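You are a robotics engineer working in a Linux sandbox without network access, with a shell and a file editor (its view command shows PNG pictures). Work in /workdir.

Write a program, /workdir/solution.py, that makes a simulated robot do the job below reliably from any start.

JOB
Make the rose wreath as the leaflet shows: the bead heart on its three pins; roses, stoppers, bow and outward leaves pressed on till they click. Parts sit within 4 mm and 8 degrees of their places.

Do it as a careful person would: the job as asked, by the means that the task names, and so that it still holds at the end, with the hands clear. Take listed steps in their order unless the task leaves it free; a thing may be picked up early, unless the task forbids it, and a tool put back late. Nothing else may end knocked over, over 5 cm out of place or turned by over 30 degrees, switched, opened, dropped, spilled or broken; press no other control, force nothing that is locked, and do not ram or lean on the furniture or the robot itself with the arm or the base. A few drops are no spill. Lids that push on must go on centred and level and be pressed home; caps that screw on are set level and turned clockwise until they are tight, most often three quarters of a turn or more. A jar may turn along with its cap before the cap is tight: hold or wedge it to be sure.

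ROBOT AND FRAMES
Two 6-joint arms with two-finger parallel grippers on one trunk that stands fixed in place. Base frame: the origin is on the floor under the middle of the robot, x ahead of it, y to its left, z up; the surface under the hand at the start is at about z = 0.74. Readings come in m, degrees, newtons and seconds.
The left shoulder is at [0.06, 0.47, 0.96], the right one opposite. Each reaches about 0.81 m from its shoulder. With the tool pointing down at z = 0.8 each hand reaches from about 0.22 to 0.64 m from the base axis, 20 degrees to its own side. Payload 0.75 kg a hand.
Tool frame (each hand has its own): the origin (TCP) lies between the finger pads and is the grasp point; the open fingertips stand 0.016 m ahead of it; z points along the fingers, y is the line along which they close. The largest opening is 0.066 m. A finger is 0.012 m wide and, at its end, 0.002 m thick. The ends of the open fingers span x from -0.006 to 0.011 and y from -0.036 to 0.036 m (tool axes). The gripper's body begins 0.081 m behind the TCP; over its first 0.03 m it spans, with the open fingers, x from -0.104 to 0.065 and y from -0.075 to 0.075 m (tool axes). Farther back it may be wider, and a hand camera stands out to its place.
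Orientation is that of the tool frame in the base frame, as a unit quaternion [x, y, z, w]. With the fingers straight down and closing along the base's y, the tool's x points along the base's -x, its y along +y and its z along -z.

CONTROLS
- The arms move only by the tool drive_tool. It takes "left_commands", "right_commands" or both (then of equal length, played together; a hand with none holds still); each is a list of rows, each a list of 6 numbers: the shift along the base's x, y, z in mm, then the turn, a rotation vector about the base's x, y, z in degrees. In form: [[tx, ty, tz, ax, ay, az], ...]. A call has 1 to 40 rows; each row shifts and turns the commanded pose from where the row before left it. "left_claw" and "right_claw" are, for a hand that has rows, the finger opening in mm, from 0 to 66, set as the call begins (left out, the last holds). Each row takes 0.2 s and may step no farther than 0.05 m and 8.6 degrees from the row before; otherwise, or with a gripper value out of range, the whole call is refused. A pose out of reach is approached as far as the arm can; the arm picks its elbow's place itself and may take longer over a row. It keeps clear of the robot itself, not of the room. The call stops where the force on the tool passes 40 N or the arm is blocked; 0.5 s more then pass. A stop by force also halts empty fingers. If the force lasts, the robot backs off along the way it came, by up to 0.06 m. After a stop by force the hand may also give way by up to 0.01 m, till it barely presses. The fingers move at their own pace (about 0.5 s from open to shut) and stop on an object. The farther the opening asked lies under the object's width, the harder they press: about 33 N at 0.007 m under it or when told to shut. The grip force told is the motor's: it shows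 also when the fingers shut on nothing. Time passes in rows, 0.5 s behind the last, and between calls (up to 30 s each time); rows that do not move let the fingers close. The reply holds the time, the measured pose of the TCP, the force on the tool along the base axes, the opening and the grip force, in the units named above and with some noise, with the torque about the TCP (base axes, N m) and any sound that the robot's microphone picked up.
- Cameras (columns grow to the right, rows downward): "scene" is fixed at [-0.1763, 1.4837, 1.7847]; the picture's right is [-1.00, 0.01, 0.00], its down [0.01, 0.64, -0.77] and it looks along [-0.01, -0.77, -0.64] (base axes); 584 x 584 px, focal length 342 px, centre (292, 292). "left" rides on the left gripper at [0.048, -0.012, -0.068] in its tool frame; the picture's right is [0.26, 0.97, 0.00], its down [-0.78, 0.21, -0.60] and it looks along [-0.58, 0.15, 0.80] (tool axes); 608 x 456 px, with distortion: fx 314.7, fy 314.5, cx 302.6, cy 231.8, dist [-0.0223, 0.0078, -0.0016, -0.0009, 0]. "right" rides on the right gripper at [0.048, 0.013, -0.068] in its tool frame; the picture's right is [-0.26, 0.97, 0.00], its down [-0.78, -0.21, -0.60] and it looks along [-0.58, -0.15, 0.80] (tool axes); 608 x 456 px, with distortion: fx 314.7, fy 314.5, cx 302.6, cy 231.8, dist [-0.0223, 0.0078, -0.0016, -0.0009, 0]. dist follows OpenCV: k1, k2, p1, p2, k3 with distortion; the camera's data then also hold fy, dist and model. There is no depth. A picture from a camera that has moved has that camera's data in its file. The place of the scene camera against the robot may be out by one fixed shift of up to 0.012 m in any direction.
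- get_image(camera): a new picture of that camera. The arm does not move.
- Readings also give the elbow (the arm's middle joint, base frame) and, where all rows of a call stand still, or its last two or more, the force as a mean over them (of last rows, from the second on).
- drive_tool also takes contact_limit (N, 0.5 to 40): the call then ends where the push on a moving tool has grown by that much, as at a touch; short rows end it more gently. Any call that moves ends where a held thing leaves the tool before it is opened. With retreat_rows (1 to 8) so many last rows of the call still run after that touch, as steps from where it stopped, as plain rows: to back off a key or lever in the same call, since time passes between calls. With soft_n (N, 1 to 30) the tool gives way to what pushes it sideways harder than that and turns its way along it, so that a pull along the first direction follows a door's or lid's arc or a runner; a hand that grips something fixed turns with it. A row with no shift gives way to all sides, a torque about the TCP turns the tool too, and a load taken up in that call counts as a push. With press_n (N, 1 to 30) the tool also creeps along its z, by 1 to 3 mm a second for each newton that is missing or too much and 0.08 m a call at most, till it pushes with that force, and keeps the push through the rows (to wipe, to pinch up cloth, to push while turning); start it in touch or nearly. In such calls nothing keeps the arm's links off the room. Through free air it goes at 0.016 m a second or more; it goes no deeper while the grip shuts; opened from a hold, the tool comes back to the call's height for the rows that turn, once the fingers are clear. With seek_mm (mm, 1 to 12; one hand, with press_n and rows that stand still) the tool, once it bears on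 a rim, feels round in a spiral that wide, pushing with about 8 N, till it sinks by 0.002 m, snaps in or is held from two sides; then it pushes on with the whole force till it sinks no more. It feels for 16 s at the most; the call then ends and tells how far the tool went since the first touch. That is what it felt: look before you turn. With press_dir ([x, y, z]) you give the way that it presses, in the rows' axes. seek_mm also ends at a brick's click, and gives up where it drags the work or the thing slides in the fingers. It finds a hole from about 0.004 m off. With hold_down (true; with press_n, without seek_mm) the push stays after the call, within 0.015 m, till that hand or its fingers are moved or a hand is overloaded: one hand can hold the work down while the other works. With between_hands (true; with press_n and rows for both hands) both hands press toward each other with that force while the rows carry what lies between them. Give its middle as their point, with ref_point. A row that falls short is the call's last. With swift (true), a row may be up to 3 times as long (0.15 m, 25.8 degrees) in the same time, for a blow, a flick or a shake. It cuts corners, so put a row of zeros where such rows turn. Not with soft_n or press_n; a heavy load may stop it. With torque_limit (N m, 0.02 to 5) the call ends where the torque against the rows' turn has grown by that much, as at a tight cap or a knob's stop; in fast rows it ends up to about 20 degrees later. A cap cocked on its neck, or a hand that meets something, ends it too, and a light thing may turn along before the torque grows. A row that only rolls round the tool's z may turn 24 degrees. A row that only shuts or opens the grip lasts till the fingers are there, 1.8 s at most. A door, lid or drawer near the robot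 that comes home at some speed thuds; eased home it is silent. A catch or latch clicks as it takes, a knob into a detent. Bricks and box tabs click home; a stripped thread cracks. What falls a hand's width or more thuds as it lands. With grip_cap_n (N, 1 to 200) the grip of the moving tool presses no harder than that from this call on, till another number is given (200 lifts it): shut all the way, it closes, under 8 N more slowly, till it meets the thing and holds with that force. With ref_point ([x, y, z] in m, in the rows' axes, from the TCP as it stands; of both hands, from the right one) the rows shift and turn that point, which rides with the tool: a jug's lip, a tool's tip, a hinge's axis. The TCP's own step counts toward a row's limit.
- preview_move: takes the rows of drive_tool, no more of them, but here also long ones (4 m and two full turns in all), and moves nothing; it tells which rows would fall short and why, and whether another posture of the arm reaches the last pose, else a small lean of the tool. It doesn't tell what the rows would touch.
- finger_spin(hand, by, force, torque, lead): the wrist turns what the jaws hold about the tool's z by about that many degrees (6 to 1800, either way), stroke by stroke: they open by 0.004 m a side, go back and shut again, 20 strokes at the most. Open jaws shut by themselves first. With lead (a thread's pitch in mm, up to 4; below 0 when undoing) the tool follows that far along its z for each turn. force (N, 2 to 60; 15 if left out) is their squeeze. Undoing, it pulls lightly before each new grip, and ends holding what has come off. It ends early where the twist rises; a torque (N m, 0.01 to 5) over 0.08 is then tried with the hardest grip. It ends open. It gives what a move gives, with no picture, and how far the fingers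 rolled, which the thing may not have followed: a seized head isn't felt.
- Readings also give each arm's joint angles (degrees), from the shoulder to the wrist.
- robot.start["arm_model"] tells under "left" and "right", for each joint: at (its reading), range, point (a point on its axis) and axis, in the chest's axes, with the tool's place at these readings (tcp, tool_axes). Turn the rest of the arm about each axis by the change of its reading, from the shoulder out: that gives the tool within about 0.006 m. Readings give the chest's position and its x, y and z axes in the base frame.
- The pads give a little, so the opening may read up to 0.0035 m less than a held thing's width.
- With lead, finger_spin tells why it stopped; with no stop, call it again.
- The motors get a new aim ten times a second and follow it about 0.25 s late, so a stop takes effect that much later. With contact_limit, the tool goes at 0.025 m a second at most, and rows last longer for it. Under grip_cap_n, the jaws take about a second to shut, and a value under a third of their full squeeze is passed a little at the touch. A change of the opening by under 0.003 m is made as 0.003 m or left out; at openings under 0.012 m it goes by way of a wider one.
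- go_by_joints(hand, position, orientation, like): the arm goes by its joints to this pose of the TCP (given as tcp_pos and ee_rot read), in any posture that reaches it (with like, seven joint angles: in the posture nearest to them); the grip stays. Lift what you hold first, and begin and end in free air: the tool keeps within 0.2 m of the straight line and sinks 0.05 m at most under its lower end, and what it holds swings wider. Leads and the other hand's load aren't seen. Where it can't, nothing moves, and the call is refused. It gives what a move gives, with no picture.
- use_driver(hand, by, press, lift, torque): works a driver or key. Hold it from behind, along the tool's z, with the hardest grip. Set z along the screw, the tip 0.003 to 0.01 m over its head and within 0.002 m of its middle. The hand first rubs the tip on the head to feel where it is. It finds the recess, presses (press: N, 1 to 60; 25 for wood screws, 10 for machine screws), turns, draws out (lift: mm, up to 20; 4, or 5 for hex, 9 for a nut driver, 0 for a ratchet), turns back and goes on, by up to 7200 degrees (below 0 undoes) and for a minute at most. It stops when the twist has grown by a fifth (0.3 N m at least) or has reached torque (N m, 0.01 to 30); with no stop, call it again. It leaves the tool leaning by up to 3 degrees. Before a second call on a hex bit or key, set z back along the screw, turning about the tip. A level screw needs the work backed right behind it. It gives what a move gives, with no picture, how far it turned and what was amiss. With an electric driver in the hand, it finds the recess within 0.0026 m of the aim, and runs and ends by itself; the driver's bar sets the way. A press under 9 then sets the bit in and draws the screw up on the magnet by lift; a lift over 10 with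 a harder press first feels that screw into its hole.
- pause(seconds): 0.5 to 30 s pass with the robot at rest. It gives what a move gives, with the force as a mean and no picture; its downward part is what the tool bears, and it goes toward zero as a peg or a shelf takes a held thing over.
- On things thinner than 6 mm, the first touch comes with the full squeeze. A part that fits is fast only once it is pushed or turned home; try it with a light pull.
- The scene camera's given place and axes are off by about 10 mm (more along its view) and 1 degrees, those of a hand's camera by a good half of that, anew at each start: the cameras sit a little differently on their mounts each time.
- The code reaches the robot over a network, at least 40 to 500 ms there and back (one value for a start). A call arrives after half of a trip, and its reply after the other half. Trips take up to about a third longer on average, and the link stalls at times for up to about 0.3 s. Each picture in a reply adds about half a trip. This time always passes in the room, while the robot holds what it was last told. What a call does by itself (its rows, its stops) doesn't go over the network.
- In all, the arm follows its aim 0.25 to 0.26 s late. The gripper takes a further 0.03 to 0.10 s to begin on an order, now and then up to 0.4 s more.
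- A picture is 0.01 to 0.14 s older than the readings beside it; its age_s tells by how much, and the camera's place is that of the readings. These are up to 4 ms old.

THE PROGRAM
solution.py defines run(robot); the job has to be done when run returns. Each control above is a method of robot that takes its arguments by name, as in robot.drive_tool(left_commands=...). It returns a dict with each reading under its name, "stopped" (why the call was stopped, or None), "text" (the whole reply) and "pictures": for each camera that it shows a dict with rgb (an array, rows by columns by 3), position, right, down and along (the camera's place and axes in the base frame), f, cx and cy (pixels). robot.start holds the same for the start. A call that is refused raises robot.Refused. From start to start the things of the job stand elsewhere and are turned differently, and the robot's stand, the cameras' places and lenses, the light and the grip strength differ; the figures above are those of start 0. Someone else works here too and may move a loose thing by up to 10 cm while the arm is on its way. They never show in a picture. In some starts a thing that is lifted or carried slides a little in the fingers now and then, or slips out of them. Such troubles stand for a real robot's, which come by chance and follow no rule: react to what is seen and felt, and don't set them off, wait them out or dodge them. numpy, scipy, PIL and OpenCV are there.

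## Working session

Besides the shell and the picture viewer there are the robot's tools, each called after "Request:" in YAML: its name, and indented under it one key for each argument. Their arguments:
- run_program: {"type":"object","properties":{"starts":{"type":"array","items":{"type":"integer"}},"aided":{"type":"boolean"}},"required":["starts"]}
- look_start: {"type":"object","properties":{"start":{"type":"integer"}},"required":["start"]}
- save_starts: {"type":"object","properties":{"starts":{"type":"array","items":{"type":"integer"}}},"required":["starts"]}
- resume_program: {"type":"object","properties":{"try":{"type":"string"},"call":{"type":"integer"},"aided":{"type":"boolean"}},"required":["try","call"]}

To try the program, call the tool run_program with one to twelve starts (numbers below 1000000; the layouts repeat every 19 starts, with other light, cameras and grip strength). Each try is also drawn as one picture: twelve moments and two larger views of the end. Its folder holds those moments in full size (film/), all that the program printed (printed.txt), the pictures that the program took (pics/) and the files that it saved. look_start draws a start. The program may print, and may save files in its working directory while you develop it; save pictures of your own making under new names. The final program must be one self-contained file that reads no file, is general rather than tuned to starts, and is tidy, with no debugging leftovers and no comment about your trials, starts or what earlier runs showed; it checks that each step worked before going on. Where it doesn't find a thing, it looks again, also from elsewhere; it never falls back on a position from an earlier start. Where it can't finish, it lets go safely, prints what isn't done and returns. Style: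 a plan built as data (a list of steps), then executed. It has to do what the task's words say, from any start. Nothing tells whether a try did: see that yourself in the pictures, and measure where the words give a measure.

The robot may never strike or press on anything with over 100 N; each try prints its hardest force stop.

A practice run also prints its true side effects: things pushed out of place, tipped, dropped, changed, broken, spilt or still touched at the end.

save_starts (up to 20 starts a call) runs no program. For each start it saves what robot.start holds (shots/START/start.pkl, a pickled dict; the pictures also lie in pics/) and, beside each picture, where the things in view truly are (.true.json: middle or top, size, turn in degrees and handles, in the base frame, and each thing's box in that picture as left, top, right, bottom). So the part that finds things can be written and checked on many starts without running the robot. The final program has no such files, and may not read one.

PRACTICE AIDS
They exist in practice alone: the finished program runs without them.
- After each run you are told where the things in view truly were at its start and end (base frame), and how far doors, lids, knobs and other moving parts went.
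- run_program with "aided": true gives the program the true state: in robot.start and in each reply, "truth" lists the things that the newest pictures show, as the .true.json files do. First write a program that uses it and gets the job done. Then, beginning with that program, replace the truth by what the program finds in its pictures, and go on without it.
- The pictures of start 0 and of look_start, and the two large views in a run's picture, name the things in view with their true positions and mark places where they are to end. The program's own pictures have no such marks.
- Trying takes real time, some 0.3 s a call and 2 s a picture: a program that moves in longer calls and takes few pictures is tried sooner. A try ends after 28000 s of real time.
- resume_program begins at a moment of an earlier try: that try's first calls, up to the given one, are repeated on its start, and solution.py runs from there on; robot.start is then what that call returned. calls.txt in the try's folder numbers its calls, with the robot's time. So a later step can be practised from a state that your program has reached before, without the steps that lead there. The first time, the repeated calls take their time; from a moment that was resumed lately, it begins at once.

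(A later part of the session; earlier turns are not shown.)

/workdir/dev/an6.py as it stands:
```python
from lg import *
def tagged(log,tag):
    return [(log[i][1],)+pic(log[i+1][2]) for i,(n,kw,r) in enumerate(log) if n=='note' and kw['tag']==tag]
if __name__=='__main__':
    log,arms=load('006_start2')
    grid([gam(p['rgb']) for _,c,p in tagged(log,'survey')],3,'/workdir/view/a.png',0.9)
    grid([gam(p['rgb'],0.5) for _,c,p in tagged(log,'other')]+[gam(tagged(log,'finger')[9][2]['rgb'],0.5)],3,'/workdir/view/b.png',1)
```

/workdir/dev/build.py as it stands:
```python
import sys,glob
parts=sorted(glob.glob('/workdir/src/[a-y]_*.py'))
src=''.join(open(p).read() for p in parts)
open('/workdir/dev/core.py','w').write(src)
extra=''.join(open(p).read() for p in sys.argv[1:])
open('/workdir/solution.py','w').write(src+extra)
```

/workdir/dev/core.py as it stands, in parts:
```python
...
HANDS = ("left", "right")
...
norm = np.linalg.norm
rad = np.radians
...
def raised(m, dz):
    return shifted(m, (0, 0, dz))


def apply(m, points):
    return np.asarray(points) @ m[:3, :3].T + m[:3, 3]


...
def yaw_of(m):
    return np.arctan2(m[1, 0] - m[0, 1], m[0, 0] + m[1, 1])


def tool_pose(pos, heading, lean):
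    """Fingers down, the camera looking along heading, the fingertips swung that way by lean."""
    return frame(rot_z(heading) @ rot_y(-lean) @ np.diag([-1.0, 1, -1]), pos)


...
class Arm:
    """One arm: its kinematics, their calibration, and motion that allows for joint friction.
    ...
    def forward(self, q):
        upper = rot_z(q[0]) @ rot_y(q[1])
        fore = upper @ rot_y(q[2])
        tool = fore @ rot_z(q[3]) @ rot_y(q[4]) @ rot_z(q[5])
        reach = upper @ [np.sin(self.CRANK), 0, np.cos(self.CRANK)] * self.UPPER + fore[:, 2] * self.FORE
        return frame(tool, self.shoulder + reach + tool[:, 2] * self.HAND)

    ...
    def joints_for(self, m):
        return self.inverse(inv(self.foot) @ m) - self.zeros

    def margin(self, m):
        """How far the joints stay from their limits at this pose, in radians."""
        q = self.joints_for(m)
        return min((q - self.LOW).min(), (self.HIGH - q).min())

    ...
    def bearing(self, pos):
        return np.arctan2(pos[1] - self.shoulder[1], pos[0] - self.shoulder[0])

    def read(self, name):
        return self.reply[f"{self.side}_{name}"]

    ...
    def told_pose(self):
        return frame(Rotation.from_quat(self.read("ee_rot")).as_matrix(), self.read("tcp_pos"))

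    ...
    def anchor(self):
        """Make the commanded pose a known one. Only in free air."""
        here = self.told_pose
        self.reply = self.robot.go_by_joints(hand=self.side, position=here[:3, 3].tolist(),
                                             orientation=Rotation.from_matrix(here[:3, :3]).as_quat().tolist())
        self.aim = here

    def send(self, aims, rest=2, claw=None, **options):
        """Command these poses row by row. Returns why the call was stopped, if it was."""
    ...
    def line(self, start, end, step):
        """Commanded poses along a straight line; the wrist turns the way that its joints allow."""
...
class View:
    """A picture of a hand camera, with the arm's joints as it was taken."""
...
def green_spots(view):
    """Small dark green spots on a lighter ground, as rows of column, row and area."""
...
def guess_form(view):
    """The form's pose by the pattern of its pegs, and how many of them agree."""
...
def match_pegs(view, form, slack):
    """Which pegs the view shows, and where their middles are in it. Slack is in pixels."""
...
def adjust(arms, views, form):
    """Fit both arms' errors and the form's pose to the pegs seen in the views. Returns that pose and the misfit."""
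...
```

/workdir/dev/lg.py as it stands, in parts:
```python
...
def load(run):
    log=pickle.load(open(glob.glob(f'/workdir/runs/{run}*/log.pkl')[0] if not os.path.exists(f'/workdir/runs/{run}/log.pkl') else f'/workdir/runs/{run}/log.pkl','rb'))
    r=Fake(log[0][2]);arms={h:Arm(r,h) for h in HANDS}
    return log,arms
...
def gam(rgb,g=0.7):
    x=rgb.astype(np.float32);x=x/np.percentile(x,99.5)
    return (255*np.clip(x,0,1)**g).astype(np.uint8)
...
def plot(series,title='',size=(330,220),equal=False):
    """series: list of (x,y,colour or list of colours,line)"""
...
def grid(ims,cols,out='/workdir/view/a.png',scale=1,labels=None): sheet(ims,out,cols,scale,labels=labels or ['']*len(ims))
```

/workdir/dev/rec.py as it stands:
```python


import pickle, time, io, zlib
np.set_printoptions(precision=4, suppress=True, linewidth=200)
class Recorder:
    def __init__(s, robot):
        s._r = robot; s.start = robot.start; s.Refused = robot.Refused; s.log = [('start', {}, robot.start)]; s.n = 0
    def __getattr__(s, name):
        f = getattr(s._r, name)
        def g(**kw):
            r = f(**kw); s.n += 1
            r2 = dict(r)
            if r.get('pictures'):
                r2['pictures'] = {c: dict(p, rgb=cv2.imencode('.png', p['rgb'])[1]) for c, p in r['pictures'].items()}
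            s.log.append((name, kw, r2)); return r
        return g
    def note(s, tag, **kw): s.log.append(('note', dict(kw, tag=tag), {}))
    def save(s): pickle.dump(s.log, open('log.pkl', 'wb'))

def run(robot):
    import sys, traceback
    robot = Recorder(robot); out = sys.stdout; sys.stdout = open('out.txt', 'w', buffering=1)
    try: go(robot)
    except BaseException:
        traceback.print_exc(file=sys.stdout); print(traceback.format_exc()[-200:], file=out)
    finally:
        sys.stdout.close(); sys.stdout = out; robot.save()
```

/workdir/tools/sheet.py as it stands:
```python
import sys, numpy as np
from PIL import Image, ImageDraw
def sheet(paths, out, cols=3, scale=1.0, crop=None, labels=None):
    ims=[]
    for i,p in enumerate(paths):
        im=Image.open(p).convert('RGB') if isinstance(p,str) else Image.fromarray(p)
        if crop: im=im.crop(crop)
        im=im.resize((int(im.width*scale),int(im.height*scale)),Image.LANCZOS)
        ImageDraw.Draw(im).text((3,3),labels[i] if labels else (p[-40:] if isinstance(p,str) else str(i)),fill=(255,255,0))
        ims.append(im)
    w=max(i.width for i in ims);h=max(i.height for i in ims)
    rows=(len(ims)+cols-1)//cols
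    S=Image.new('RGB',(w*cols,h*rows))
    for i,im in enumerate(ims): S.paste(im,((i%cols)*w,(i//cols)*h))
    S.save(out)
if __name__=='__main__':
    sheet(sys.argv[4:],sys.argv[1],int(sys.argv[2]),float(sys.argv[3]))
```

View /workdir/view/a.png

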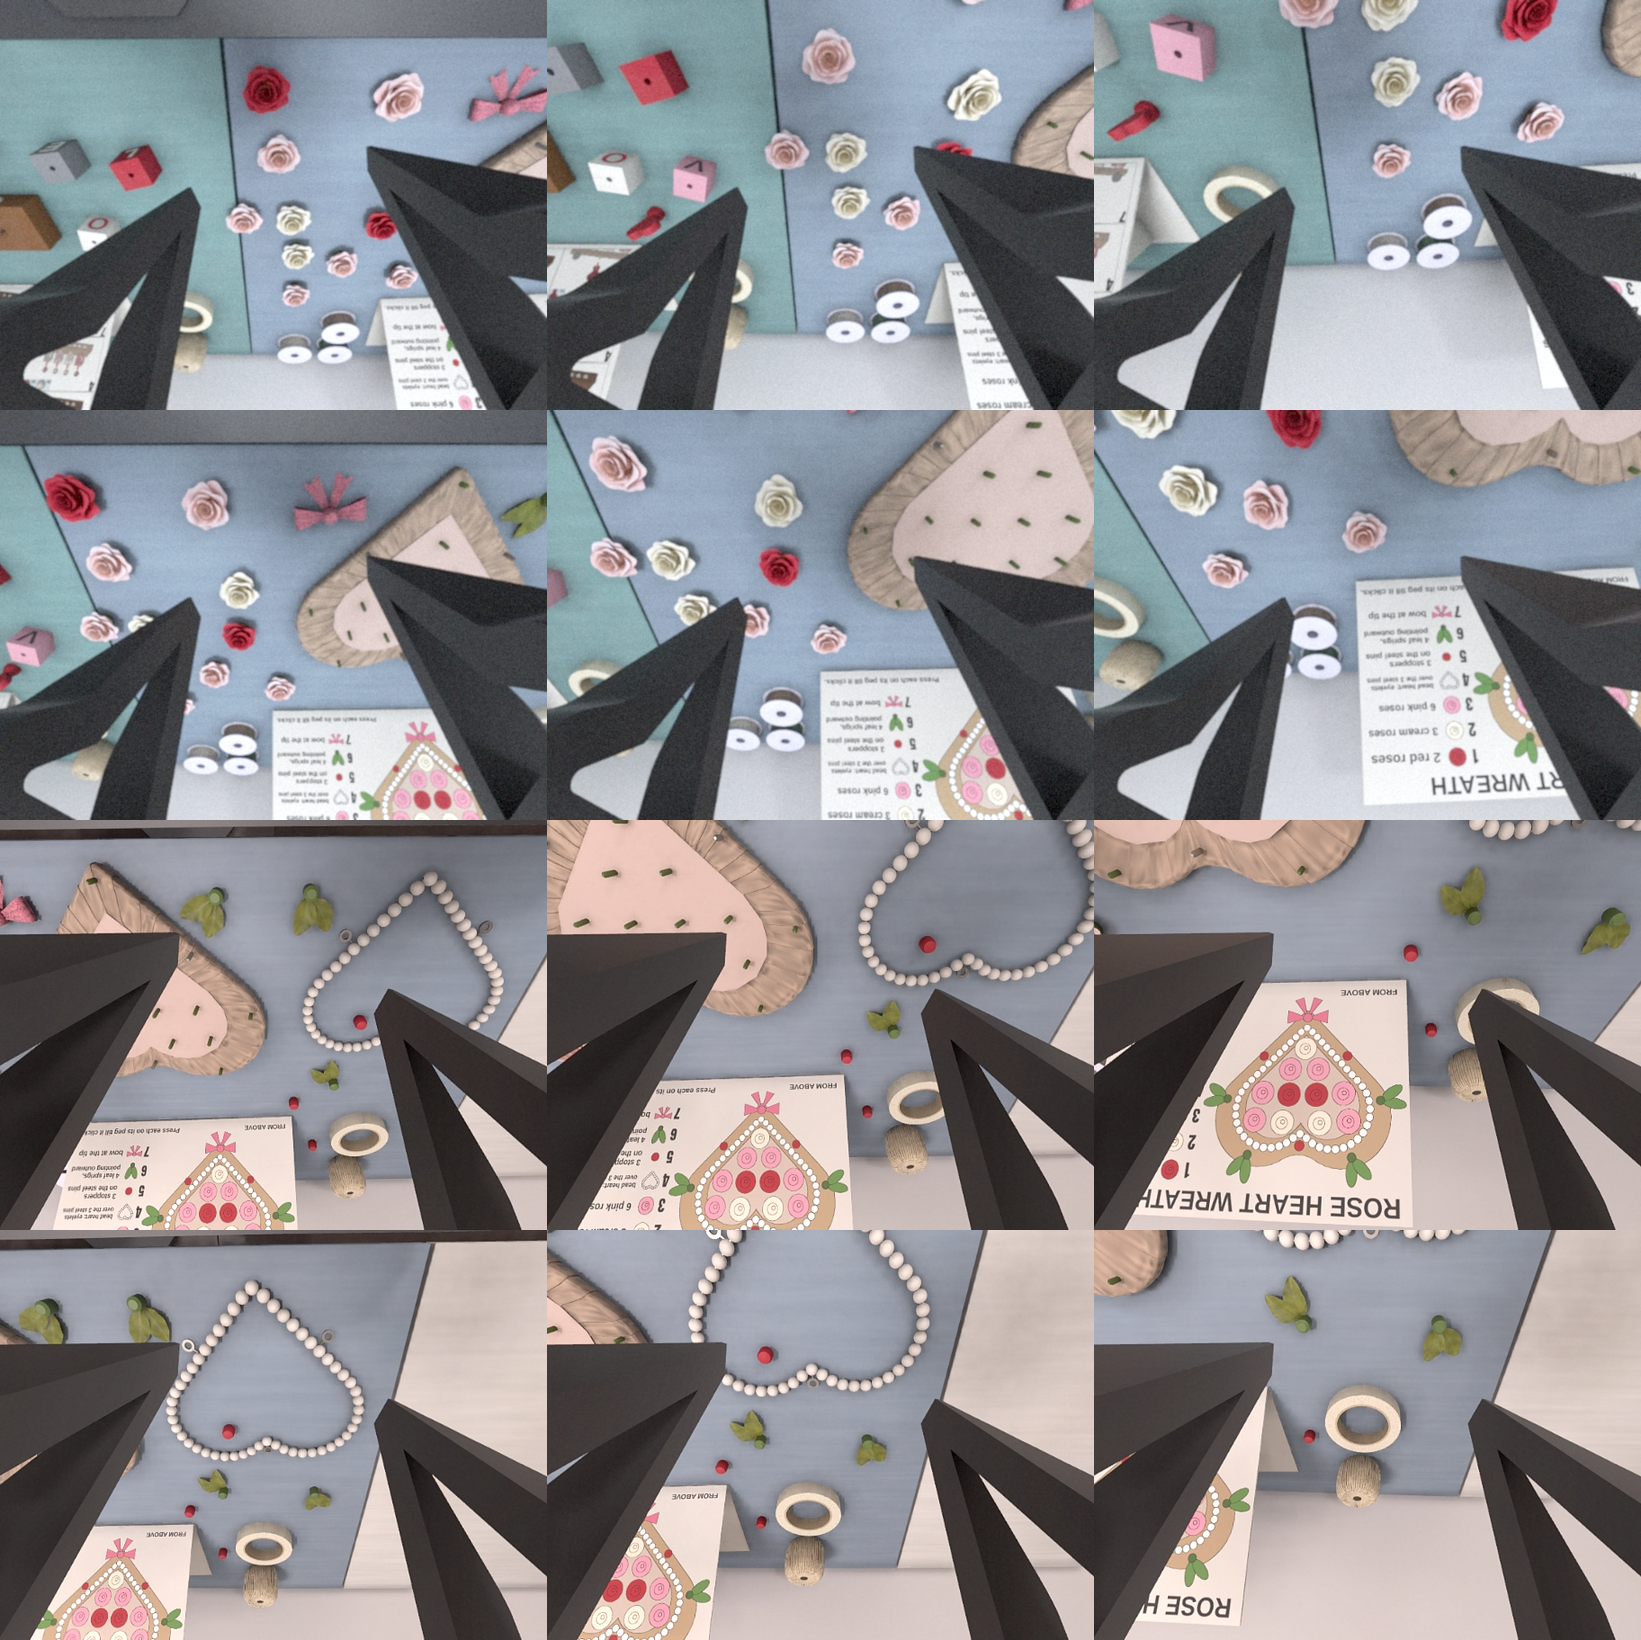

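View /workdir/view/b.png

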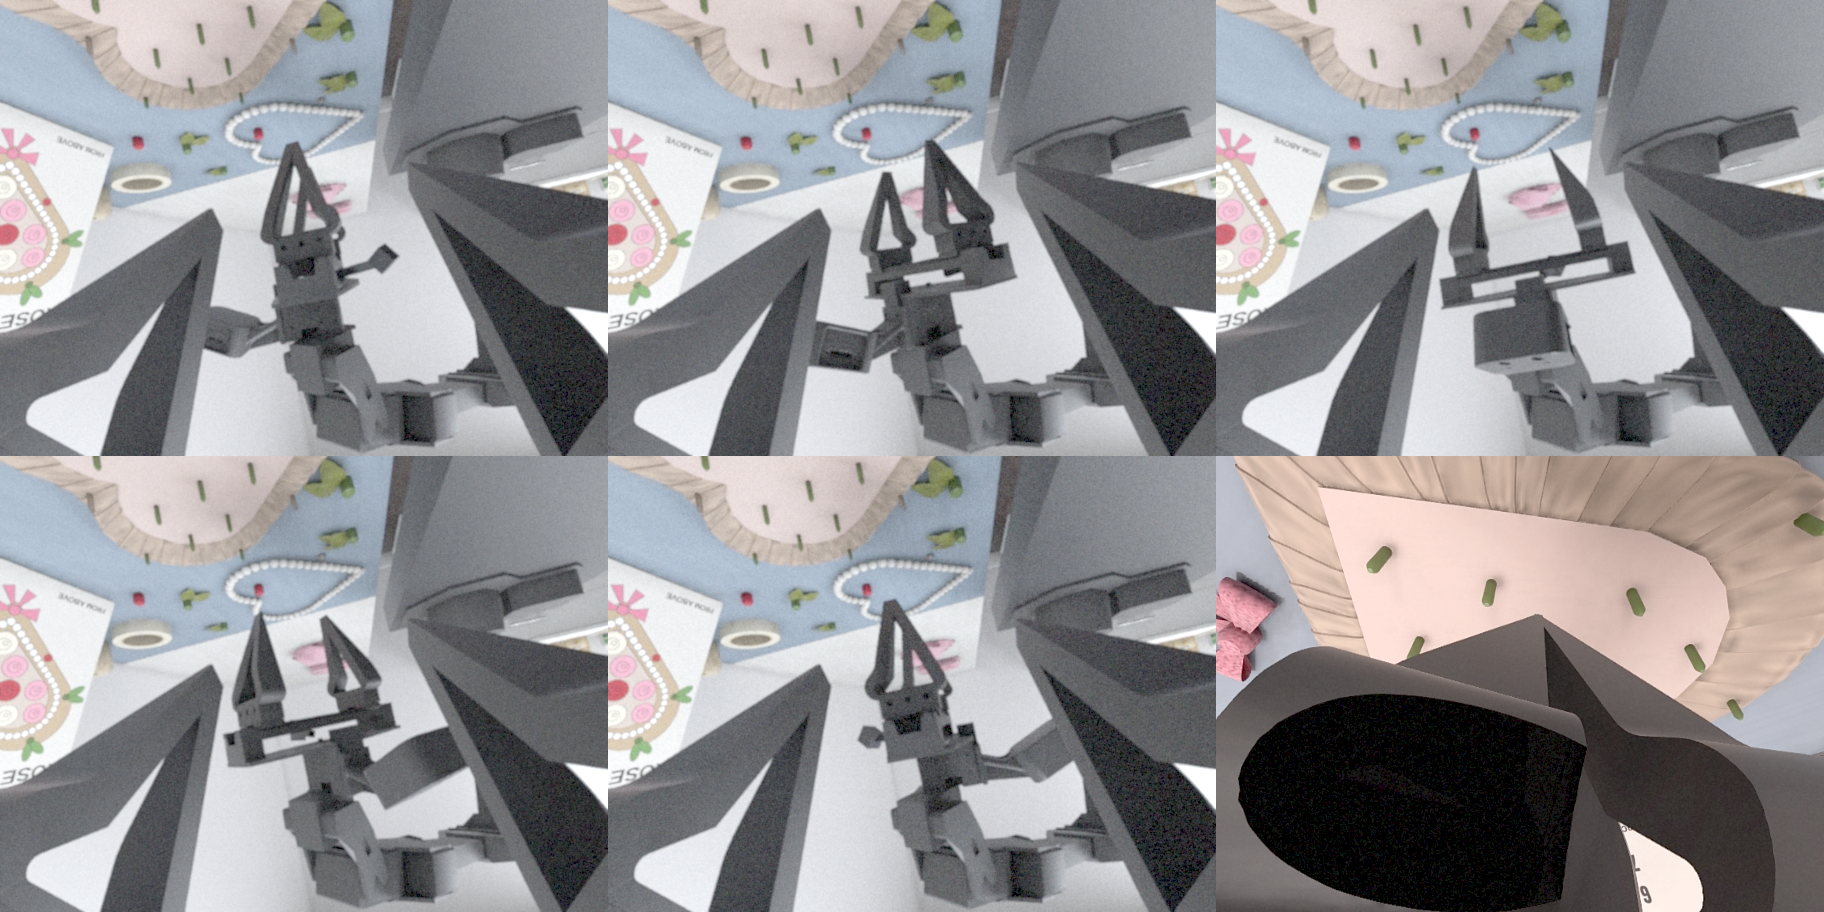

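```bash
cd /workdir && cat > dev/x.py <<'EOF'

def mv(a,M,claw=None,rest=2,step=0.04,**o):
    if a.margin(M)<-0.02: print('skip',M[:3,3]);return 'skip'
    s=a.send(a.line(a.aim,a.forward(a.joints_for(M)),step),claw=claw,rest=rest,**o)
    a.robot.note('aim',side=a.side,aim=a.aim)
    if s: print('stopped',s)
    return s
TRUTH=[]
def look(a,tag=None,**kw):
    if tag: a.robot.note(tag,**kw)
    r=a.robot.get_image(camera=a.side)
    v=View(a,r['pictures'][a.side]);v.truth=r.get('truth');return v
def aim_view(a,c,heading,lean,dist,side=0,low=0.84):
    for back in np.arange(0,0.2,0.01):
        M=tool_pose([0,0,0],heading,lean);C=M@a.mount
        d=C[:3,2]*np.cos(0.22)-C[:3,1]*np.sin(0.22)
        b=a.bearing(c)
        M[:3,3]=c+M[:3,1]*side-d*dist-C[:3,3]-back*np.array([np.cos(b),np.sin(b),0])
        M[2,3]=max(M[2,3],low)
        if a.margin(M)>0.1: return M
def park(a): mv(a,tool_pose([0.3,0.35 if a.side=='left' else -0.35,1.0],rad(-20 if a.side=='left' else 20),0))
def calibrate(robot):
    arms=[Arm(robot,h) for h in HANDS];L,R=arms
    for a in arms: a.anchor()
    v=View(L,robot.start['pictures']['left']);v.spots=green_spots(v)
    form,sc=guess_form(v);park(R);views=[]
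    c=apply(form,[0.02,0,0.03])
    for a in arms:
        for turn,lean,dist,side in [(0,0,.26,0),(50,-5,.24,0),(90,0,.28,0),(25,22,.2,.05),(0,35,.2,0),(-25,22,.2,-.05),(-90,0,.28,0),(-50,-5,.24,0),(0,-20,.22,0),(20,5,.18,-.05)]:
            M=aim_view(a,c,a.bearing(c)+rad(turn),rad(lean),dist,side)
            if M is None: continue
            mv(a,M,rest=3);v=look(a);v.spots=green_spots(v);v.pegs,v.peg_pixels=match_pegs(v,form,70)
            if len(v.pegs)>=6: views.append(v)
            if len(views) and (turn,lean) in [(0,0),(90,0),(20,5)]: form,e=adjust(arms,views,form)
        print(a.side,e,a.errors[:3]*1e3,np.degrees(a.errors[3:12]))
        park(a)
    robot.note('calib',errors=[a.errors for a in arms],form=form,aims=[a.aim for a in arms],call=robot.n)
    return arms,form
def truth_things(start,form):
    import json,glob
    T={}
    for f in sorted(glob.glob(f'/workdir/shots/{start}/pics/*.true.json')):
        for t in json.load(open(f))['things']: T[(t['name'],*t['centre'])]=t
    c=np.array([t for t in T.values() if 'form' in t['name']][0]['centre'])
    out=[]
    for t in T.values():
        p=apply(form,[t['centre'][0]-c[0]+0.012,t['centre'][1]-c[1],0]);out.append((t['name'],p,rad(t['yaw'])+yaw_of(form),t))
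    return out
def this_start():
    import os;return int(os.getcwd().split('start')[-1].split('_')[0])
EOF
cat > dev/e4.py <<'EOF'

def go(robot):
    arms,form=calibrate(robot);L,R=arms;S=this_start()
    things=truth_things(S,form)
    if S==5:
        mv(L,tool_pose([0.4,0.2,0.9],rad(-30),rad(10)))
        Z=[0.]*6
        def cyc(d): return [[d,d,d,0,0,0],Z,Z,[-d,-d,-d,0,0,0],Z,Z,Z,Z]
        def call(tag,rows):
            L.reply=robot.drive_tool(left_commands=rows);M=L.told_pose;print(tag,M[:3,3]*1000,np.degrees(Rotation.from_matrix(M[:3,:3]@L.aim[:3,:3].T).as_rotvec()).round(2),L.read('ft_force'))
        for k in range(14): call('A',cyc(15))
        for k in range(8): call('B',cyc(15)*5)
        for k in range(8):
            for j in range(5): robot.drive_tool(left_commands=[Z])
            call('C',cyc(15))
        for k in range(8):
            robot.drive_tool(left_commands=[Z]*40);call('D',cyc(15))
        for k in range(8):
            robot.drive_tool(left_commands=[[0.05,0,0,0,0,0],[-0.05,0,0,0,0,0]]*20);call('E',cyc(15))
        for k in range(10): call('F',cyc(28))
        return
    def near(name,a,ref): return min([t for t in things if name in t[0]],key=lambda t:norm(t[1][:2]-ref))
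    for a,name,ref in [(R,'rose',(0.42,-0.3)),(R,'bow',(0.3,0)),(L,'leaf',(0.45,0.35)),(L,'stopper',(0.4,0.45)),(L,'bead',(0.4,0.4))]:
        try: n,p,yaw,t=near(name,a,ref)
        except ValueError: print('none',name);continue
        print(n,p,np.degrees(yaw),t)
        if name=='leaf': park(R)
        c=p+[0,0,0.012]
        for turn,lean,dist in ([(0,0,.26),(0,-25,.22),(60,-10,.24),(-60,-10,.24)] if name=='bead' else [(0,-35,.125),(0,0,.125),(70,0,.125),(-70,0,.125),(0,25,.125),(0,45,.13)]):
            M=aim_view(a,c,a.bearing(c)+rad(turn),rad(lean),dist,low=0.80)
            if M is None: continue
            mv(a,M,rest=3);look(a,'close',name=name,p=p,yaw=yaw)
        mv(a,raised(a.pose,0.1))
    n,p,yaw,t=near('leaflet',L,(0.7,0.1))
    for dy,x,z,lean in [(0.06,0.5,0.93,20),(0.04,0.54,0.9,25)]:
        mv(L,tool_pose([x,p[1]+dy,z],0,rad(lean)),rest=3);look(L,'close',name='leaflet',p=p,yaw=yaw)
EOF
python3 dev/build.py dev/rec.py dev/x.py dev/e4.py; python3 - <<'EOF'
import json,glob
for s in (2,5):
    T={}
    for f in sorted(glob.glob(f'/workdir/shots/{s}/pics/*.true.json')):
        for t in json.load(open(f))['things']: T[(t['name'],*t['centre'])]=t
    for t in T.values(): print(s,t['name'],t['centre'],t['size'],t['yaw'])
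EOF
```

```text
2 pegged heart form [0.356, 0.07, 0.762] [0.339, 0.302, 0.044] -90.0
2 leaf sprig [0.256, 0.297, 0.75] [0.047, 0.055, 0.019] -84.0
2 leaf sprig [0.255, 0.177, 0.75] [0.047, 0.055, 0.019] -132.0
2 leaf sprig [0.524, 0.342, 0.75] [0.047, 0.055, 0.019] 121.0
2 leaf sprig [0.56, 0.517, 0.75] [0.047, 0.055, 0.019] -77.0
2 eyelet bead heart [0.34, 0.427, 0.747] [0.276, 0.246, 0.015] -87.0
2 cream silk rose [0.503, -0.315, 0.76] [0.045, 0.045, 0.04] 10.0
2 cream silk rose [0.358, -0.179, 0.76] [0.045, 0.045, 0.04] -157.0
2 cream silk rose [0.425, -0.326, 0.76] [0.045, 0.045, 0.04] -3.0
2 pink silk rose [0.246, -0.208, 0.76] [0.045, 0.045, 0.04] -179.0
2 pink silk rose [0.558, -0.123, 0.76] [0.045, 0.045, 0.04] -20.0
2 red silk rose [0.235, -0.363, 0.76] [0.045, 0.045, 0.04] -21.0
2 red silk rose [0.436, -0.185, 0.76] [0.045, 0.045, 0.04] -108.0
2 pink silk rose [0.523, -0.236, 0.76] [0.045, 0.045, 0.04] 54.0
2 pink silk rose [0.61, -0.314, 0.76] [0.045, 0.045, 0.04] -6.0
2 pink silk rose [0.317, -0.348, 0.76] [0.045, 0.045, 0.04] -44.0
5 pegged heart form [0.392, 0.07, 0.762] [0.339, 0.302, 0.044] -90.0
5 leaf sprig [0.243, 0.331, 0.75] [0.047, 0.055, 0.019] -92.0
5 leaf sprig [0.253, 0.175, 0.75] [0.047, 0.055, 0.019] -113.0
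5 leaf sprig [0.562, 0.356, 0.75] [0.047, 0.055, 0.019] 14.0
5 eyelet bead heart [0.354, 0.424, 0.747] [0.276, 0.246, 0.015] -87.0
5 cream silk rose [0.349, -0.191, 0.76] [0.045, 0.045, 0.04] -107.0
5 cream silk rose [0.256, -0.156, 0.76] [0.045, 0.045, 0.04] -40.0
5 cream silk rose [0.354, -0.398, 0.76] [0.045, 0.045, 0.04] -125.0
5 pink silk rose [0.255, -0.239, 0.76] [0.045, 0.045, 0.04] 43.0
5 pink silk rose [0.465, -0.151, 0.76] [0.045, 0.045, 0.04] 86.0
5 red silk rose [0.439, -0.271, 0.76] [0.045, 0.045, 0.04] -30.0
5 pink silk rose [0.596, -0.338, 0.76] [0.045, 0.045, 0.04] -10.0
5 pink silk rose [0.548, -0.228, 0.76] [0.045, 0.045, 0.04] -4.0
5 pink silk rose [0.462, -0.37, 0.76] [0.045, 0.045, 0.04] -171.0
5 red stopper [0.553, 0.431, 0.75] [0.018, 0.018, 0.02] 150.0
5 red stopper [0.429, 0.389, 0.75] [0.018, 0.018, 0.02] -66.0
```

Request:
run_program:
  starts: [2,5]

```text
start 2: the program ran to its end; ended at 136 s after 71 calls; force stops 0; side effects: none; picture: runs/007_start2/film.png
truly, at the start (base frame, m): pegged heart form middle [0.356, 0.07, 0.762], turned -90.0 degrees; leaf sprig middle [0.256, 0.297, 0.75], turned -84.0 degrees; leaf sprig middle [0.255, 0.177, 0.75], turned -132.0 degrees; leaf sprig middle [0.524, 0.342, 0.75], turned 121.0 degrees; leaf sprig middle [0.56, 0.517, 0.75], turned -77.0 degrees; eyelet bead heart middle [0.34, 0.427, 0.747], turned -87.0 degrees; cream silk rose middle [0.503, -0.315, 0.76], turned 10.0 degrees; cream silk rose middle [0.358, -0.179, 0.76], turned -157.0 degrees; cream silk rose middle [0.425, -0.326, 0.76], turned -3.0 degrees; pink silk rose middle [0.246, -0.208, 0.76], turned -179.0 degrees; pink silk rose middle [0.558, -0.123, 0.76], turned -20.0 degrees; red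 silk rose middle [0.235, -0.363, 0.76], turned -21.0 degrees; red silk rose middle [0.436, -0.185, 0.76], turned -108.0 degrees; pink silk rose middle [0.523, -0.236, 0.76], turned 54.0 degrees; pink silk rose middle [0.61, -0.314, 0.76], turned -6.0 degrees; pink silk rose middle [0.317, -0.348, 0.76], turned -44.0 degrees
truly, at the end (base frame, m): pegged heart form middle [0.356, 0.07, 0.762], turned -90.0 degrees; leaf sprig middle [0.256, 0.297, 0.75], turned -84.0 degrees; leaf sprig middle [0.255, 0.177, 0.75], turned -132.0 degrees; leaf sprig middle [0.524, 0.342, 0.75], turned 121.0 degrees; leaf sprig middle [0.56, 0.517, 0.75], turned -77.0 degrees; eyelet bead heart middle [0.377, 0.466, 0.747], turned -87.0 degrees; cream silk rose middle [0.503, -0.315, 0.76], turned 10.0 degrees; cream silk rose middle [0.358, -0.179, 0.76], turned -157.0 degrees; cream silk rose middle [0.425, -0.326, 0.76], turned -3.0 degrees; pink silk rose middle [0.246, -0.208, 0.76], turned -179.0 degrees; pink silk rose middle [0.558, -0.123, 0.76], turned -20.0 degrees; red silk rose middle [0.235, -0.363, 0.76], turned -21.0 degrees; red silk rose middle [0.436, -0.185, 0.76], turned -108.0 degrees; pink silk rose middle [0.523, -0.236, 0.76], turned 54.0 degrees; pink silk rose middle [0.61, -0.314, 0.76], turned -6.0 degrees; pink silk rose middle [0.317, -0.348, 0.76], turned -44.0 degrees
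f name in t[0]],key=lambda t:norm(t[1][:2]-ref))
                                 ~~~^^^^^^^^^^^^^^^^^^^^^^^^^^^^^^^^^^^^^^^^^^^^^^^^^^^^^^^^^^^^^^^^^^^^^
ValueError: min() iterable argument is empty

start 5: the program ran to its end; ended at 410 s after 156 calls; force stops 0; side effects: none; picture: runs/007_start5/film.png
truly, at the start (base frame, m): pegged heart form middle [0.392, 0.07, 0.762], turned -90.0 degrees; leaf sprig middle [0.243, 0.331, 0.75], turned -92.0 degrees; leaf sprig middle [0.253, 0.175, 0.75], turned -113.0 degrees; leaf sprig middle [0.562, 0.356, 0.75], turned 14.0 degrees; eyelet bead heart middle [0.354, 0.424, 0.747], turned -87.0 degrees; cream silk rose middle [0.349, -0.191, 0.76], turned -107.0 degrees; cream silk rose middle [0.256, -0.156, 0.76], turned -40.0 degrees; cream silk rose middle [0.354, -0.398, 0.76], turned -125.0 degrees; pink silk rose middle [0.255, -0.239, 0.76], turned 43.0 degrees; pink silk rose middle [0.465, -0.151, 0.76], turned 86.0 degrees; red silk rose middle [0.439, -0.271, 0.76], turned -30.0 degrees; pink silk rose middle [0.596, -0.338, 0.76], turned -10.0 degrees; pink silk rose middle [0.548, -0.228, 0.76], turned -4.0 degrees; pink silk rose middle [0.462, -0.37, 0.76], turned -171.0 degrees; red stopper middle [0.553, 0.431, 0.75], turned 150.0 degrees; red stopper middle [0.429, 0.389, 0.75], turned -66.0 degrees
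truly, at the end (base frame, m): pegged heart form middle [0.392, 0.07, 0.762], turned -90.0 degrees; eyelet bead heart middle [0.354, 0.424, 0.747], turned -87.0 degrees; cream silk rose middle [0.349, -0.191, 0.76], turned -107.0 degrees; cream silk rose middle [0.256, -0.156, 0.76], turned -40.0 degrees; cream silk rose middle [0.354, -0.398, 0.76], turned -125.0 degrees; pink silk rose middle [0.255, -0.239, 0.76], turned 43.0 degrees; pink silk rose middle [0.465, -0.151, 0.76], turned 86.0 degrees; red silk rose middle [0.254, -0.337, 0.76], turned 104.0 degrees; red silk rose middle [0.439, -0.271, 0.76], turned -30.0 degrees; pink silk rose middle [0.596, -0.338, 0.76], turned -10.0 degrees; pink silk rose middle [0.548, -0.228, 0.76], turned -4.0 degrees; pink silk rose middle [0.351, -0.285, 0.76], turned -38.0 degrees; pink silk rose middle [0.462, -0.37, 0.76], turned -171.0 degrees; pink bow middle [0.282, -0.04, 0.75], turned -84.0 degrees; red letter block middle [0.336, -0.54, 0.761], turned -76.0 degrees; leaflet middle [0.723, 0.118, 0.873], turned -90.0 degrees
```

```bash
cd /workdir/dev && cat ../runs/007_start5/out.txt; cat ../runs/007_start2/out.txt | cut -c1-200; python3 - <<'EOF'
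from lg import *
from an6 import tagged
log,arms=load('007_start2')
T=tagged(log,'close')
grid([gam(p['rgb']) for _,c,p in T],4,'/workdir/view/a.png',0.75)
EOF
```

```text
left 0.15643188298548694 [ 1.7683 -2.4902 -6.5499] [-0.4763 -0.0227 -0.0489 -0.0019 -0.1127 -0.0191 -3.7748  0.7564 -1.4561]
right 0.1512603016406331 [ 1.8782 -1.9862  6.8486] [ 0.3432  0.2882  0.1935 -0.6777 -0.3938 -0.019   1.2335  1.6417 -0.8417]
A [402.4 197.4 894.5] [ 0.33  0.26 -0.17] [0.8, -0.2, 1.2]
A [402.6 199.8 894.3] [ 0.54  0.57 -0.13] [0.9, -1.2, 0.7]
A [402.3 198.2 893.8] [ 0.38  0.37 -0.28] [0.8, 0.5, 1.7]
A [403.3 198.6 894.7] [ 0.38  0.37 -0.28] [0.8, -0.2, 0.8]
A [403.2 200.8 893.3] [ 0.52  0.45 -0.27] [1.5, -0.6, 1.0]
A [403.2 199.6 894.2] [ 0.52  0.45 -0.27] [0.3, -0.5, 0.9]
A [403.1 199.8 893.9] [ 0.51  0.46 -0.13] [-0.1, 0.4, 0.9]
A [402.3 200.1 894.3] [ 0.58  0.68 -0.13] [1.0, -0.3, 1.3]
A [403.4 199.3 894.3] [ 0.38  0.37 -0.28] [1.4, -0.8, 0.2]
A [402.1 200.6 893.1] [ 0.54  0.57 -0.13] [1.4, -1.5, 2.3]
A [402.8 198.8 894.3] [ 0.52  0.45 -0.27] [0.8, 0.1, 1.0]
A [402.6 198.4 895. ] [ 0.52  0.45 -0.27] [0.7, -0.7, 1.1]
A [402.5 198.2 895.3] [ 0.52  0.45 -0.27] [0.4, -1.1, 0.9]
A [403.6 197.3 895.4] [ 0.38  0.37 -0.28] [0.4, -0.4, 1.4]
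B [404.4 199.1 895.4] [ 0.37  0.38 -0.14] [1.1, -0.3, 1.9]
B [402.2 197.4 894.1] [ 0.52  0.45 -0.27] [1.4, -0.5, 1.7]
B [402.9 198.8 895. ] [ 0.54  0.57 -0.13] [1.2, -0.1, 0.3]
B [402.  198.6 895. ] [ 0.51  0.46 -0.13] [0.5, -0.1, 1.1]
B [400.  198.9 893. ] [ 0.59  0.68 -0.23] [1.9, -0.3, 0.2]
B [402.7 199.  895.1] [ 0.52  0.45 -0.27] [1.0, 0.9, 0.8]
B [403.6 198.4 895.4] [ 0.38  0.37 -0.28] [0.9, -0.6, 1.8]
B [401.1 198.5 893. ] [ 0.56  0.56 -0.27] [1.3, -1.7, 1.0]
C [402.8 199.1 893.7] [ 0.38  0.37 -0.28] [0.4, -0.1, 1.3]
C [403.6 200.1 894. ] [ 0.47  0.35 -0.13] [1.0, 0.0, 0.1]
C [402.6 199.2 893.2] [ 0.52  0.45 -0.27] [0.8, -1.1, 0.4]
C [404.  198.6 895.2] [ 0.52  0.45 -0.27] [1.1, -0.8, 1.7]
C [402.8 198.  895. ] [ 0.56  0.56 -0.27] [1.5, -0.7, 0.8]
C [402.6 199.  893.5] [ 0.52  0.45 -0.27] [1.3, -1.2, 1.0]
C [403.7 198.8 894. ] [ 0.51  0.46 -0.13] [0.0, 0.0, 1.4]
C [403.9 198.6 894.2] [ 0.51  0.46 -0.13] [1.6, -0.1, 1.1]
D [401.3 198.1 892.6] [ 0.56  0.56 -0.27] [0.2, -1.0, 1.4]
D [401.4 199.5 893.7] [ 0.51  0.46 -0.13] [1.4, -0.2, 1.5]
D [401.3 199.3 893.3] [ 0.52  0.45 -0.27] [0.8, -0.7, 1.4]
D [403.  200.  893.9] [ 0.52  0.45 -0.27] [0.9, -0.3, 1.7]
D [403.2 200.1 893.6] [ 0.52  0.45 -0.27] [0.2, -0.6, 1.1]
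D [403.4 199.1 894.4] [ 0.51  0.46 -0.13] [0.6, -0.9, 1.3]
D [402.2 198.7 893.9] [ 0.56  0.56 -0.27] [0.5, -0.8, 0.6]
D [402.9 198.8 894.1] [ 0.52  0.45 -0.27] [1.0, 0.0, 0.2]
E [401.3 198.3 892.9] [ 0.56  0.56 -0.27] [0.6, -1.6, 0.1]
E [402.  198.3 892.9] [ 0.52  0.45 -0.27] [0.6, -1.4, 1.0]
E [402.3 199.1 893. ] [ 0.56  0.56 -0.27] [1.6, -1.4, 1.4]
E [401.9 198.7 893.4] [ 0.58  0.68 -0.13] [1.8, -1.1, 0.3]
E [401.6 199.6 892.1] [ 0.59  0.68 -0.23] [1.8, -1.4, 0.6]
E [401.8 199.2 892.7] [ 0.56  0.56 -0.27] [2.5, -0.8, 1.4]
E [402.6 199.8 892.3] [ 0.54  0.57 -0.13] [1.7, -1.6, 0.8]
E [403.2 198.7 894.1] [ 0.52  0.45 -0.27] [0.4, -1.1, 0.7]
F [402.1 199.  897.6] [ 0.53  0.45 -0.38] [0.0, -0.8, 1.1]
F [402.9 199.8 895.8] [ 0.38  0.37 -0.28] [0.7, 0.1, 1.0]
F [402.5 197.2 895.9] [ 0.39  0.37 -0.39] [-0.1, -1.0, 1.1]
F [401.9 199.1 894.1] [ 0.57  0.56 -0.38] [1.7, -0.7, 0.8]
F [401.3 197.1 894.6] [ 0.34  0.26 -0.28] [0.0, 0.8, 1.6]
F [400.8 194.9 895.2] [ 0.39  0.37 -0.39] [0.3, 0.8, 1.3]
F [402.4 198.6 893.5] [ 0.34  0.26 -0.28] [0.9, -0.1, 0.9]
F [400.2 196.8 894.3] [ 0.39  0.37 -0.39] [0.0, -0.5, 2.5]
F [401.3 196.1 895.5] [ 0.39  0.37 -0.39] [0.3, -0.5, 1.1]
F [400.8 197.9 894.7] [ 0.39  0.37 -0.39] [0.9, 0.1, 2.2]
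left 0.12073835061709653 [-6.8811 -1.471   4.1596] [ 0.2983 -0.2746 -0.103  -0.0012 -0.0131  0.3012 -2.0273  0.3741  2.5372]
right 0.15445282905541405 [ 9.5242 -0.9439 -7.2151] [-0.0776  0.0265 -0.0318  0.0421  0.4377  0.1225  1.3595 -2.7689 -2.4521]
cream silk rose [ 0.4374 -0.3222  0.74  ] -1.8962752990775877 {'name': 'cream silk rose', 'centre': [0.425, -0.326, 0.76], 'size': [0.045, 0.045, 0.04], 'yaw': -3.0, 'tilt': 0, 'foot_top_z': [0.74, 0.
none bow
leaf sprig [0.5235 0.3476 0.74  ] 122.10372470092243 {'name': 'leaf sprig', 'centre': [0.524, 0.342, 0.75], 'size': [0.047, 0.055, 0.019], 'yaw': 121.0, 'tilt': 0, 'foot_top_z': [0.74, 0.759], 'box': 
none stopper
eyelet bead heart [0.3379 0.429  0.74  ] -85.89627529907759 {'name': 'eyelet bead heart', 'centre': [0.34, 0.427, 0.747], 'size': [0.276, 0.246, 0.015], 'yaw': -87.0, 'tilt': 0, 'foot_top_z': [0.74, 0
Traceback (most recent call last):
  File "solution.py", line 394, in run
    try: go(robot)
         ~~^^^^^^^
  File "solution.py", line 482, in go
    n,p,yaw,t=near('leaflet',L,(0.7,0.1))
              ~~~~^^^^^^^^^^^^^^^^^^^^^^^
  File "solution.py", line 470, in near
    def near(name,a,ref): return min([t for t in things if name in t[0]],key=lambda t:norm(t[1][:2]-ref))
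                                 ~~~^^^^^^^^^^^^^^^^^^^^^^^^^^^^^^^^^^^^^^^^^^^^^^^^^^^^^^^^^^^^^^^^^^^^^
ValueError: min() iterable argument is empty
```

View /workdir/view/a.png

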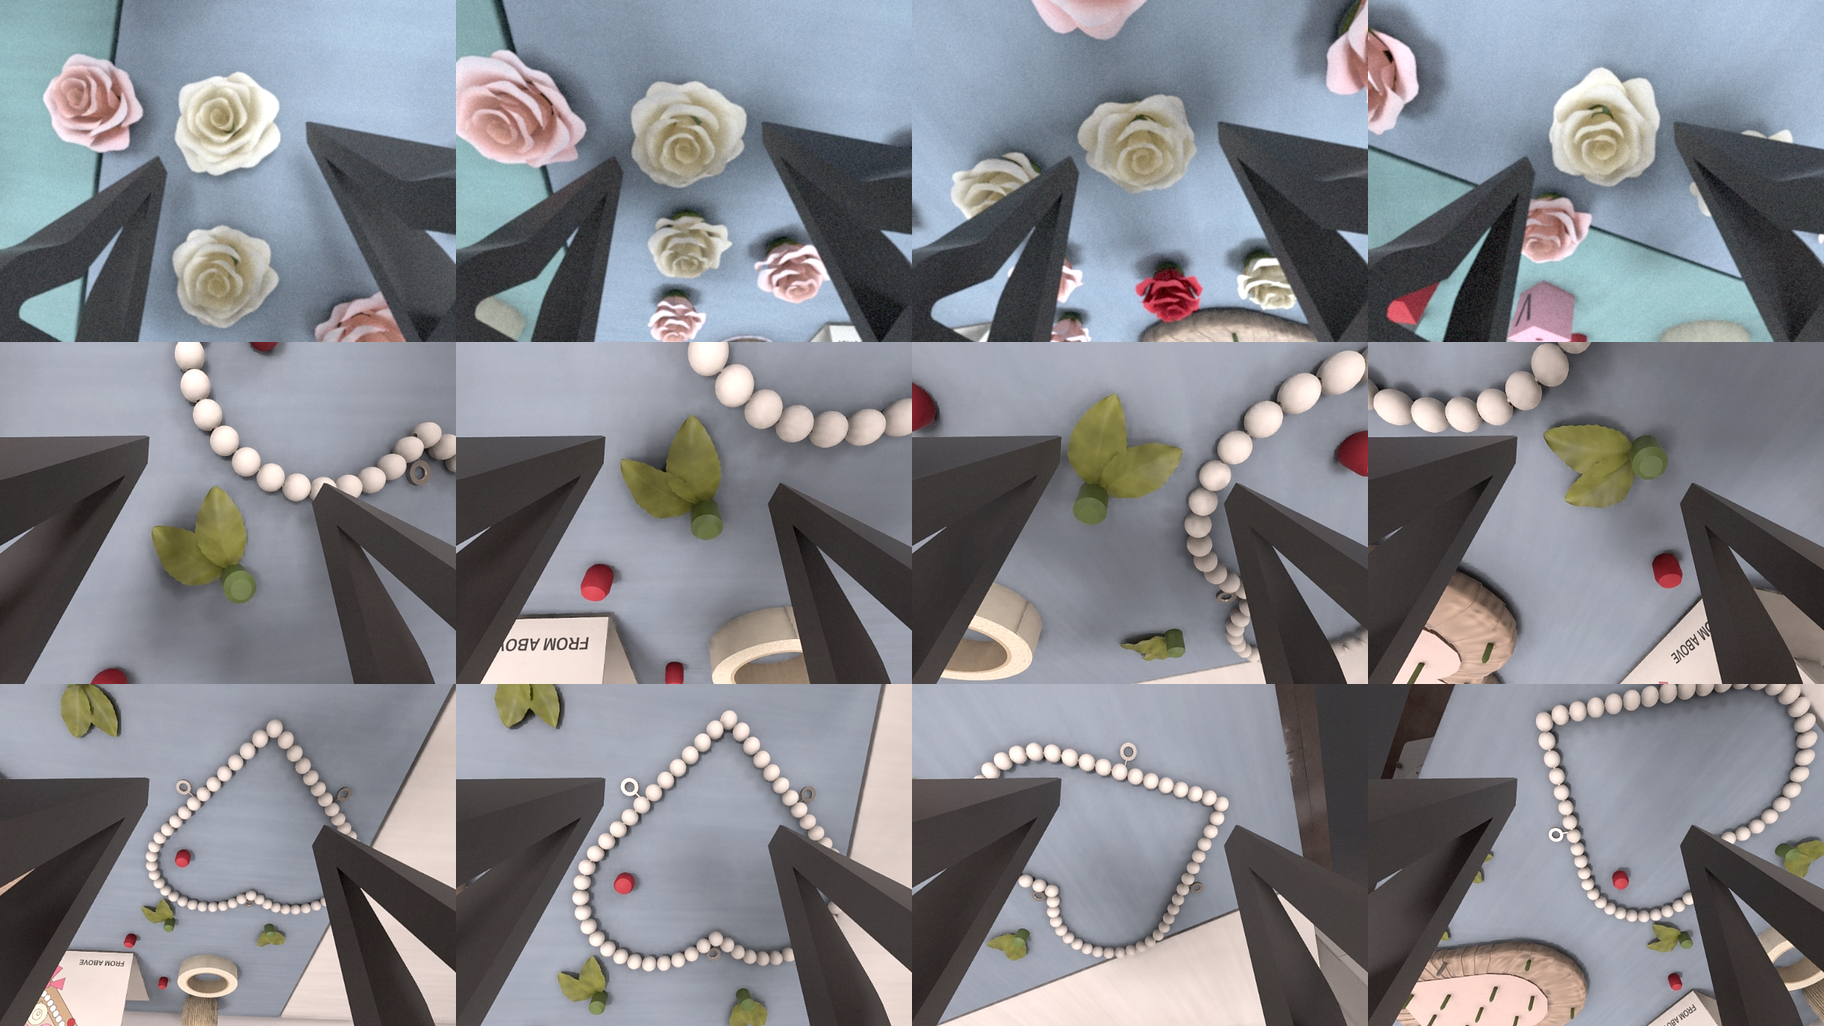

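```bash
cd /workdir/dev && cat > an7.py <<'EOF'
from lg import *
ims=[]
for k,run in enumerate(['006_start2','006_start5','006_start15']):
    log,arms=load(run)
    for h in HANDS:
        a=arms[h];E=[];Rr=[];acc=np.zeros(3);acc2=np.zeros(3);F=[];CH=[]
        for i,(n,kw,r) in enumerate(log):
            if n in('drive_tool','pause','go_by_joints'): last=(n,kw,r)
            if n=='drive_tool' and h+'_commands' in kw:
                rows=np.array(kw[h+'_commands'])[:,:3];acc+=(rows-np.round(rows)).sum(0)
            if n=='note' and kw['tag']=='aim' and kw['side']==h:
                a.reply=last[2];E.append((kw['aim'][:3,3]-a.told_pose[:3,3])*1000);Rr.append(acc.copy());F.append(a.read('ft_force'));CH.append(np.r_[a.reply['chest position'],a.reply['chest axes'][0]])
        E=np.array(E);Rr=np.array(Rr);F=np.array(F);t=np.arange(len(E))
        for j in range(3): ims.append(plot([(t,E[:,j]-F[:,j]*[-0,-0,0][j],'red'),(t,Rr[:,j],'blue',1),(t,F[:,j],'green')],f'{run} {h} {"xyz"[j]}',(290,220)))
        print(np.ptp(CH,axis=0))
grid(ims,6)
print(last[2]['text'])
EOF
python3 an7.py
```

```text
[0. 0. 0. 0. 0. 0.]
[0. 0. 0. 0. 0. 0.]
[0. 0. 0. 0. 0. 0.]
[0. 0. 0. 0. 0. 0.]
[0. 0. 0. 0. 0. 0.]
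[0. 0. 0. 0. 0. 0.]
clock: 446.4
left_tcp_pos: [0.2912, 0.354, 0.9955]
left_ee_rot: [0.156, 0.988, 0.003, -0.023]
left_ft_force: [0.7, 1.4, 0.3]
left_mean force: [-0.1, -0.13, 0.24]
left_wrist_torque: [-0.02, -0.01, -0.03]
left_grip_width: 0.066
left_grasp_force: 0.0
left_joint angles: [26.3, -15.6, 0.0, 119.1, 0.5, 79.2, 8.3]
left_elbow: [0.0392, 0.4798, 1.2651]
right_tcp_pos: [0.2929, -0.2894, 0.8655]
right_ee_rot: [-0.351, 0.926, 0.044, 0.134]
right_ft_force: [-2.0, -1.5, 1.2]
right_mean force: [-2.36, -1.3, 0.54]
right_wrist_torque: [-0.04, 0.06, -0.02]
right_grip_width: 0.066
right_grasp_force: 0.1
right_joint angles: [37.6, -7.0, 0.0, 140.8, 0.6, 30.1, -4.4]
right_elbow: [0.0779, -0.456, 1.2649]
right joints allow a turn about the tool's z of: [180.0, -170.0]
chest position: [-0.0001, 0.0001, 0.9599]
chest axes: [[1.0, 0.0, 0.0], [0.0, 1.0, 0.0], [0.0, 0.0, 1.0]]
```

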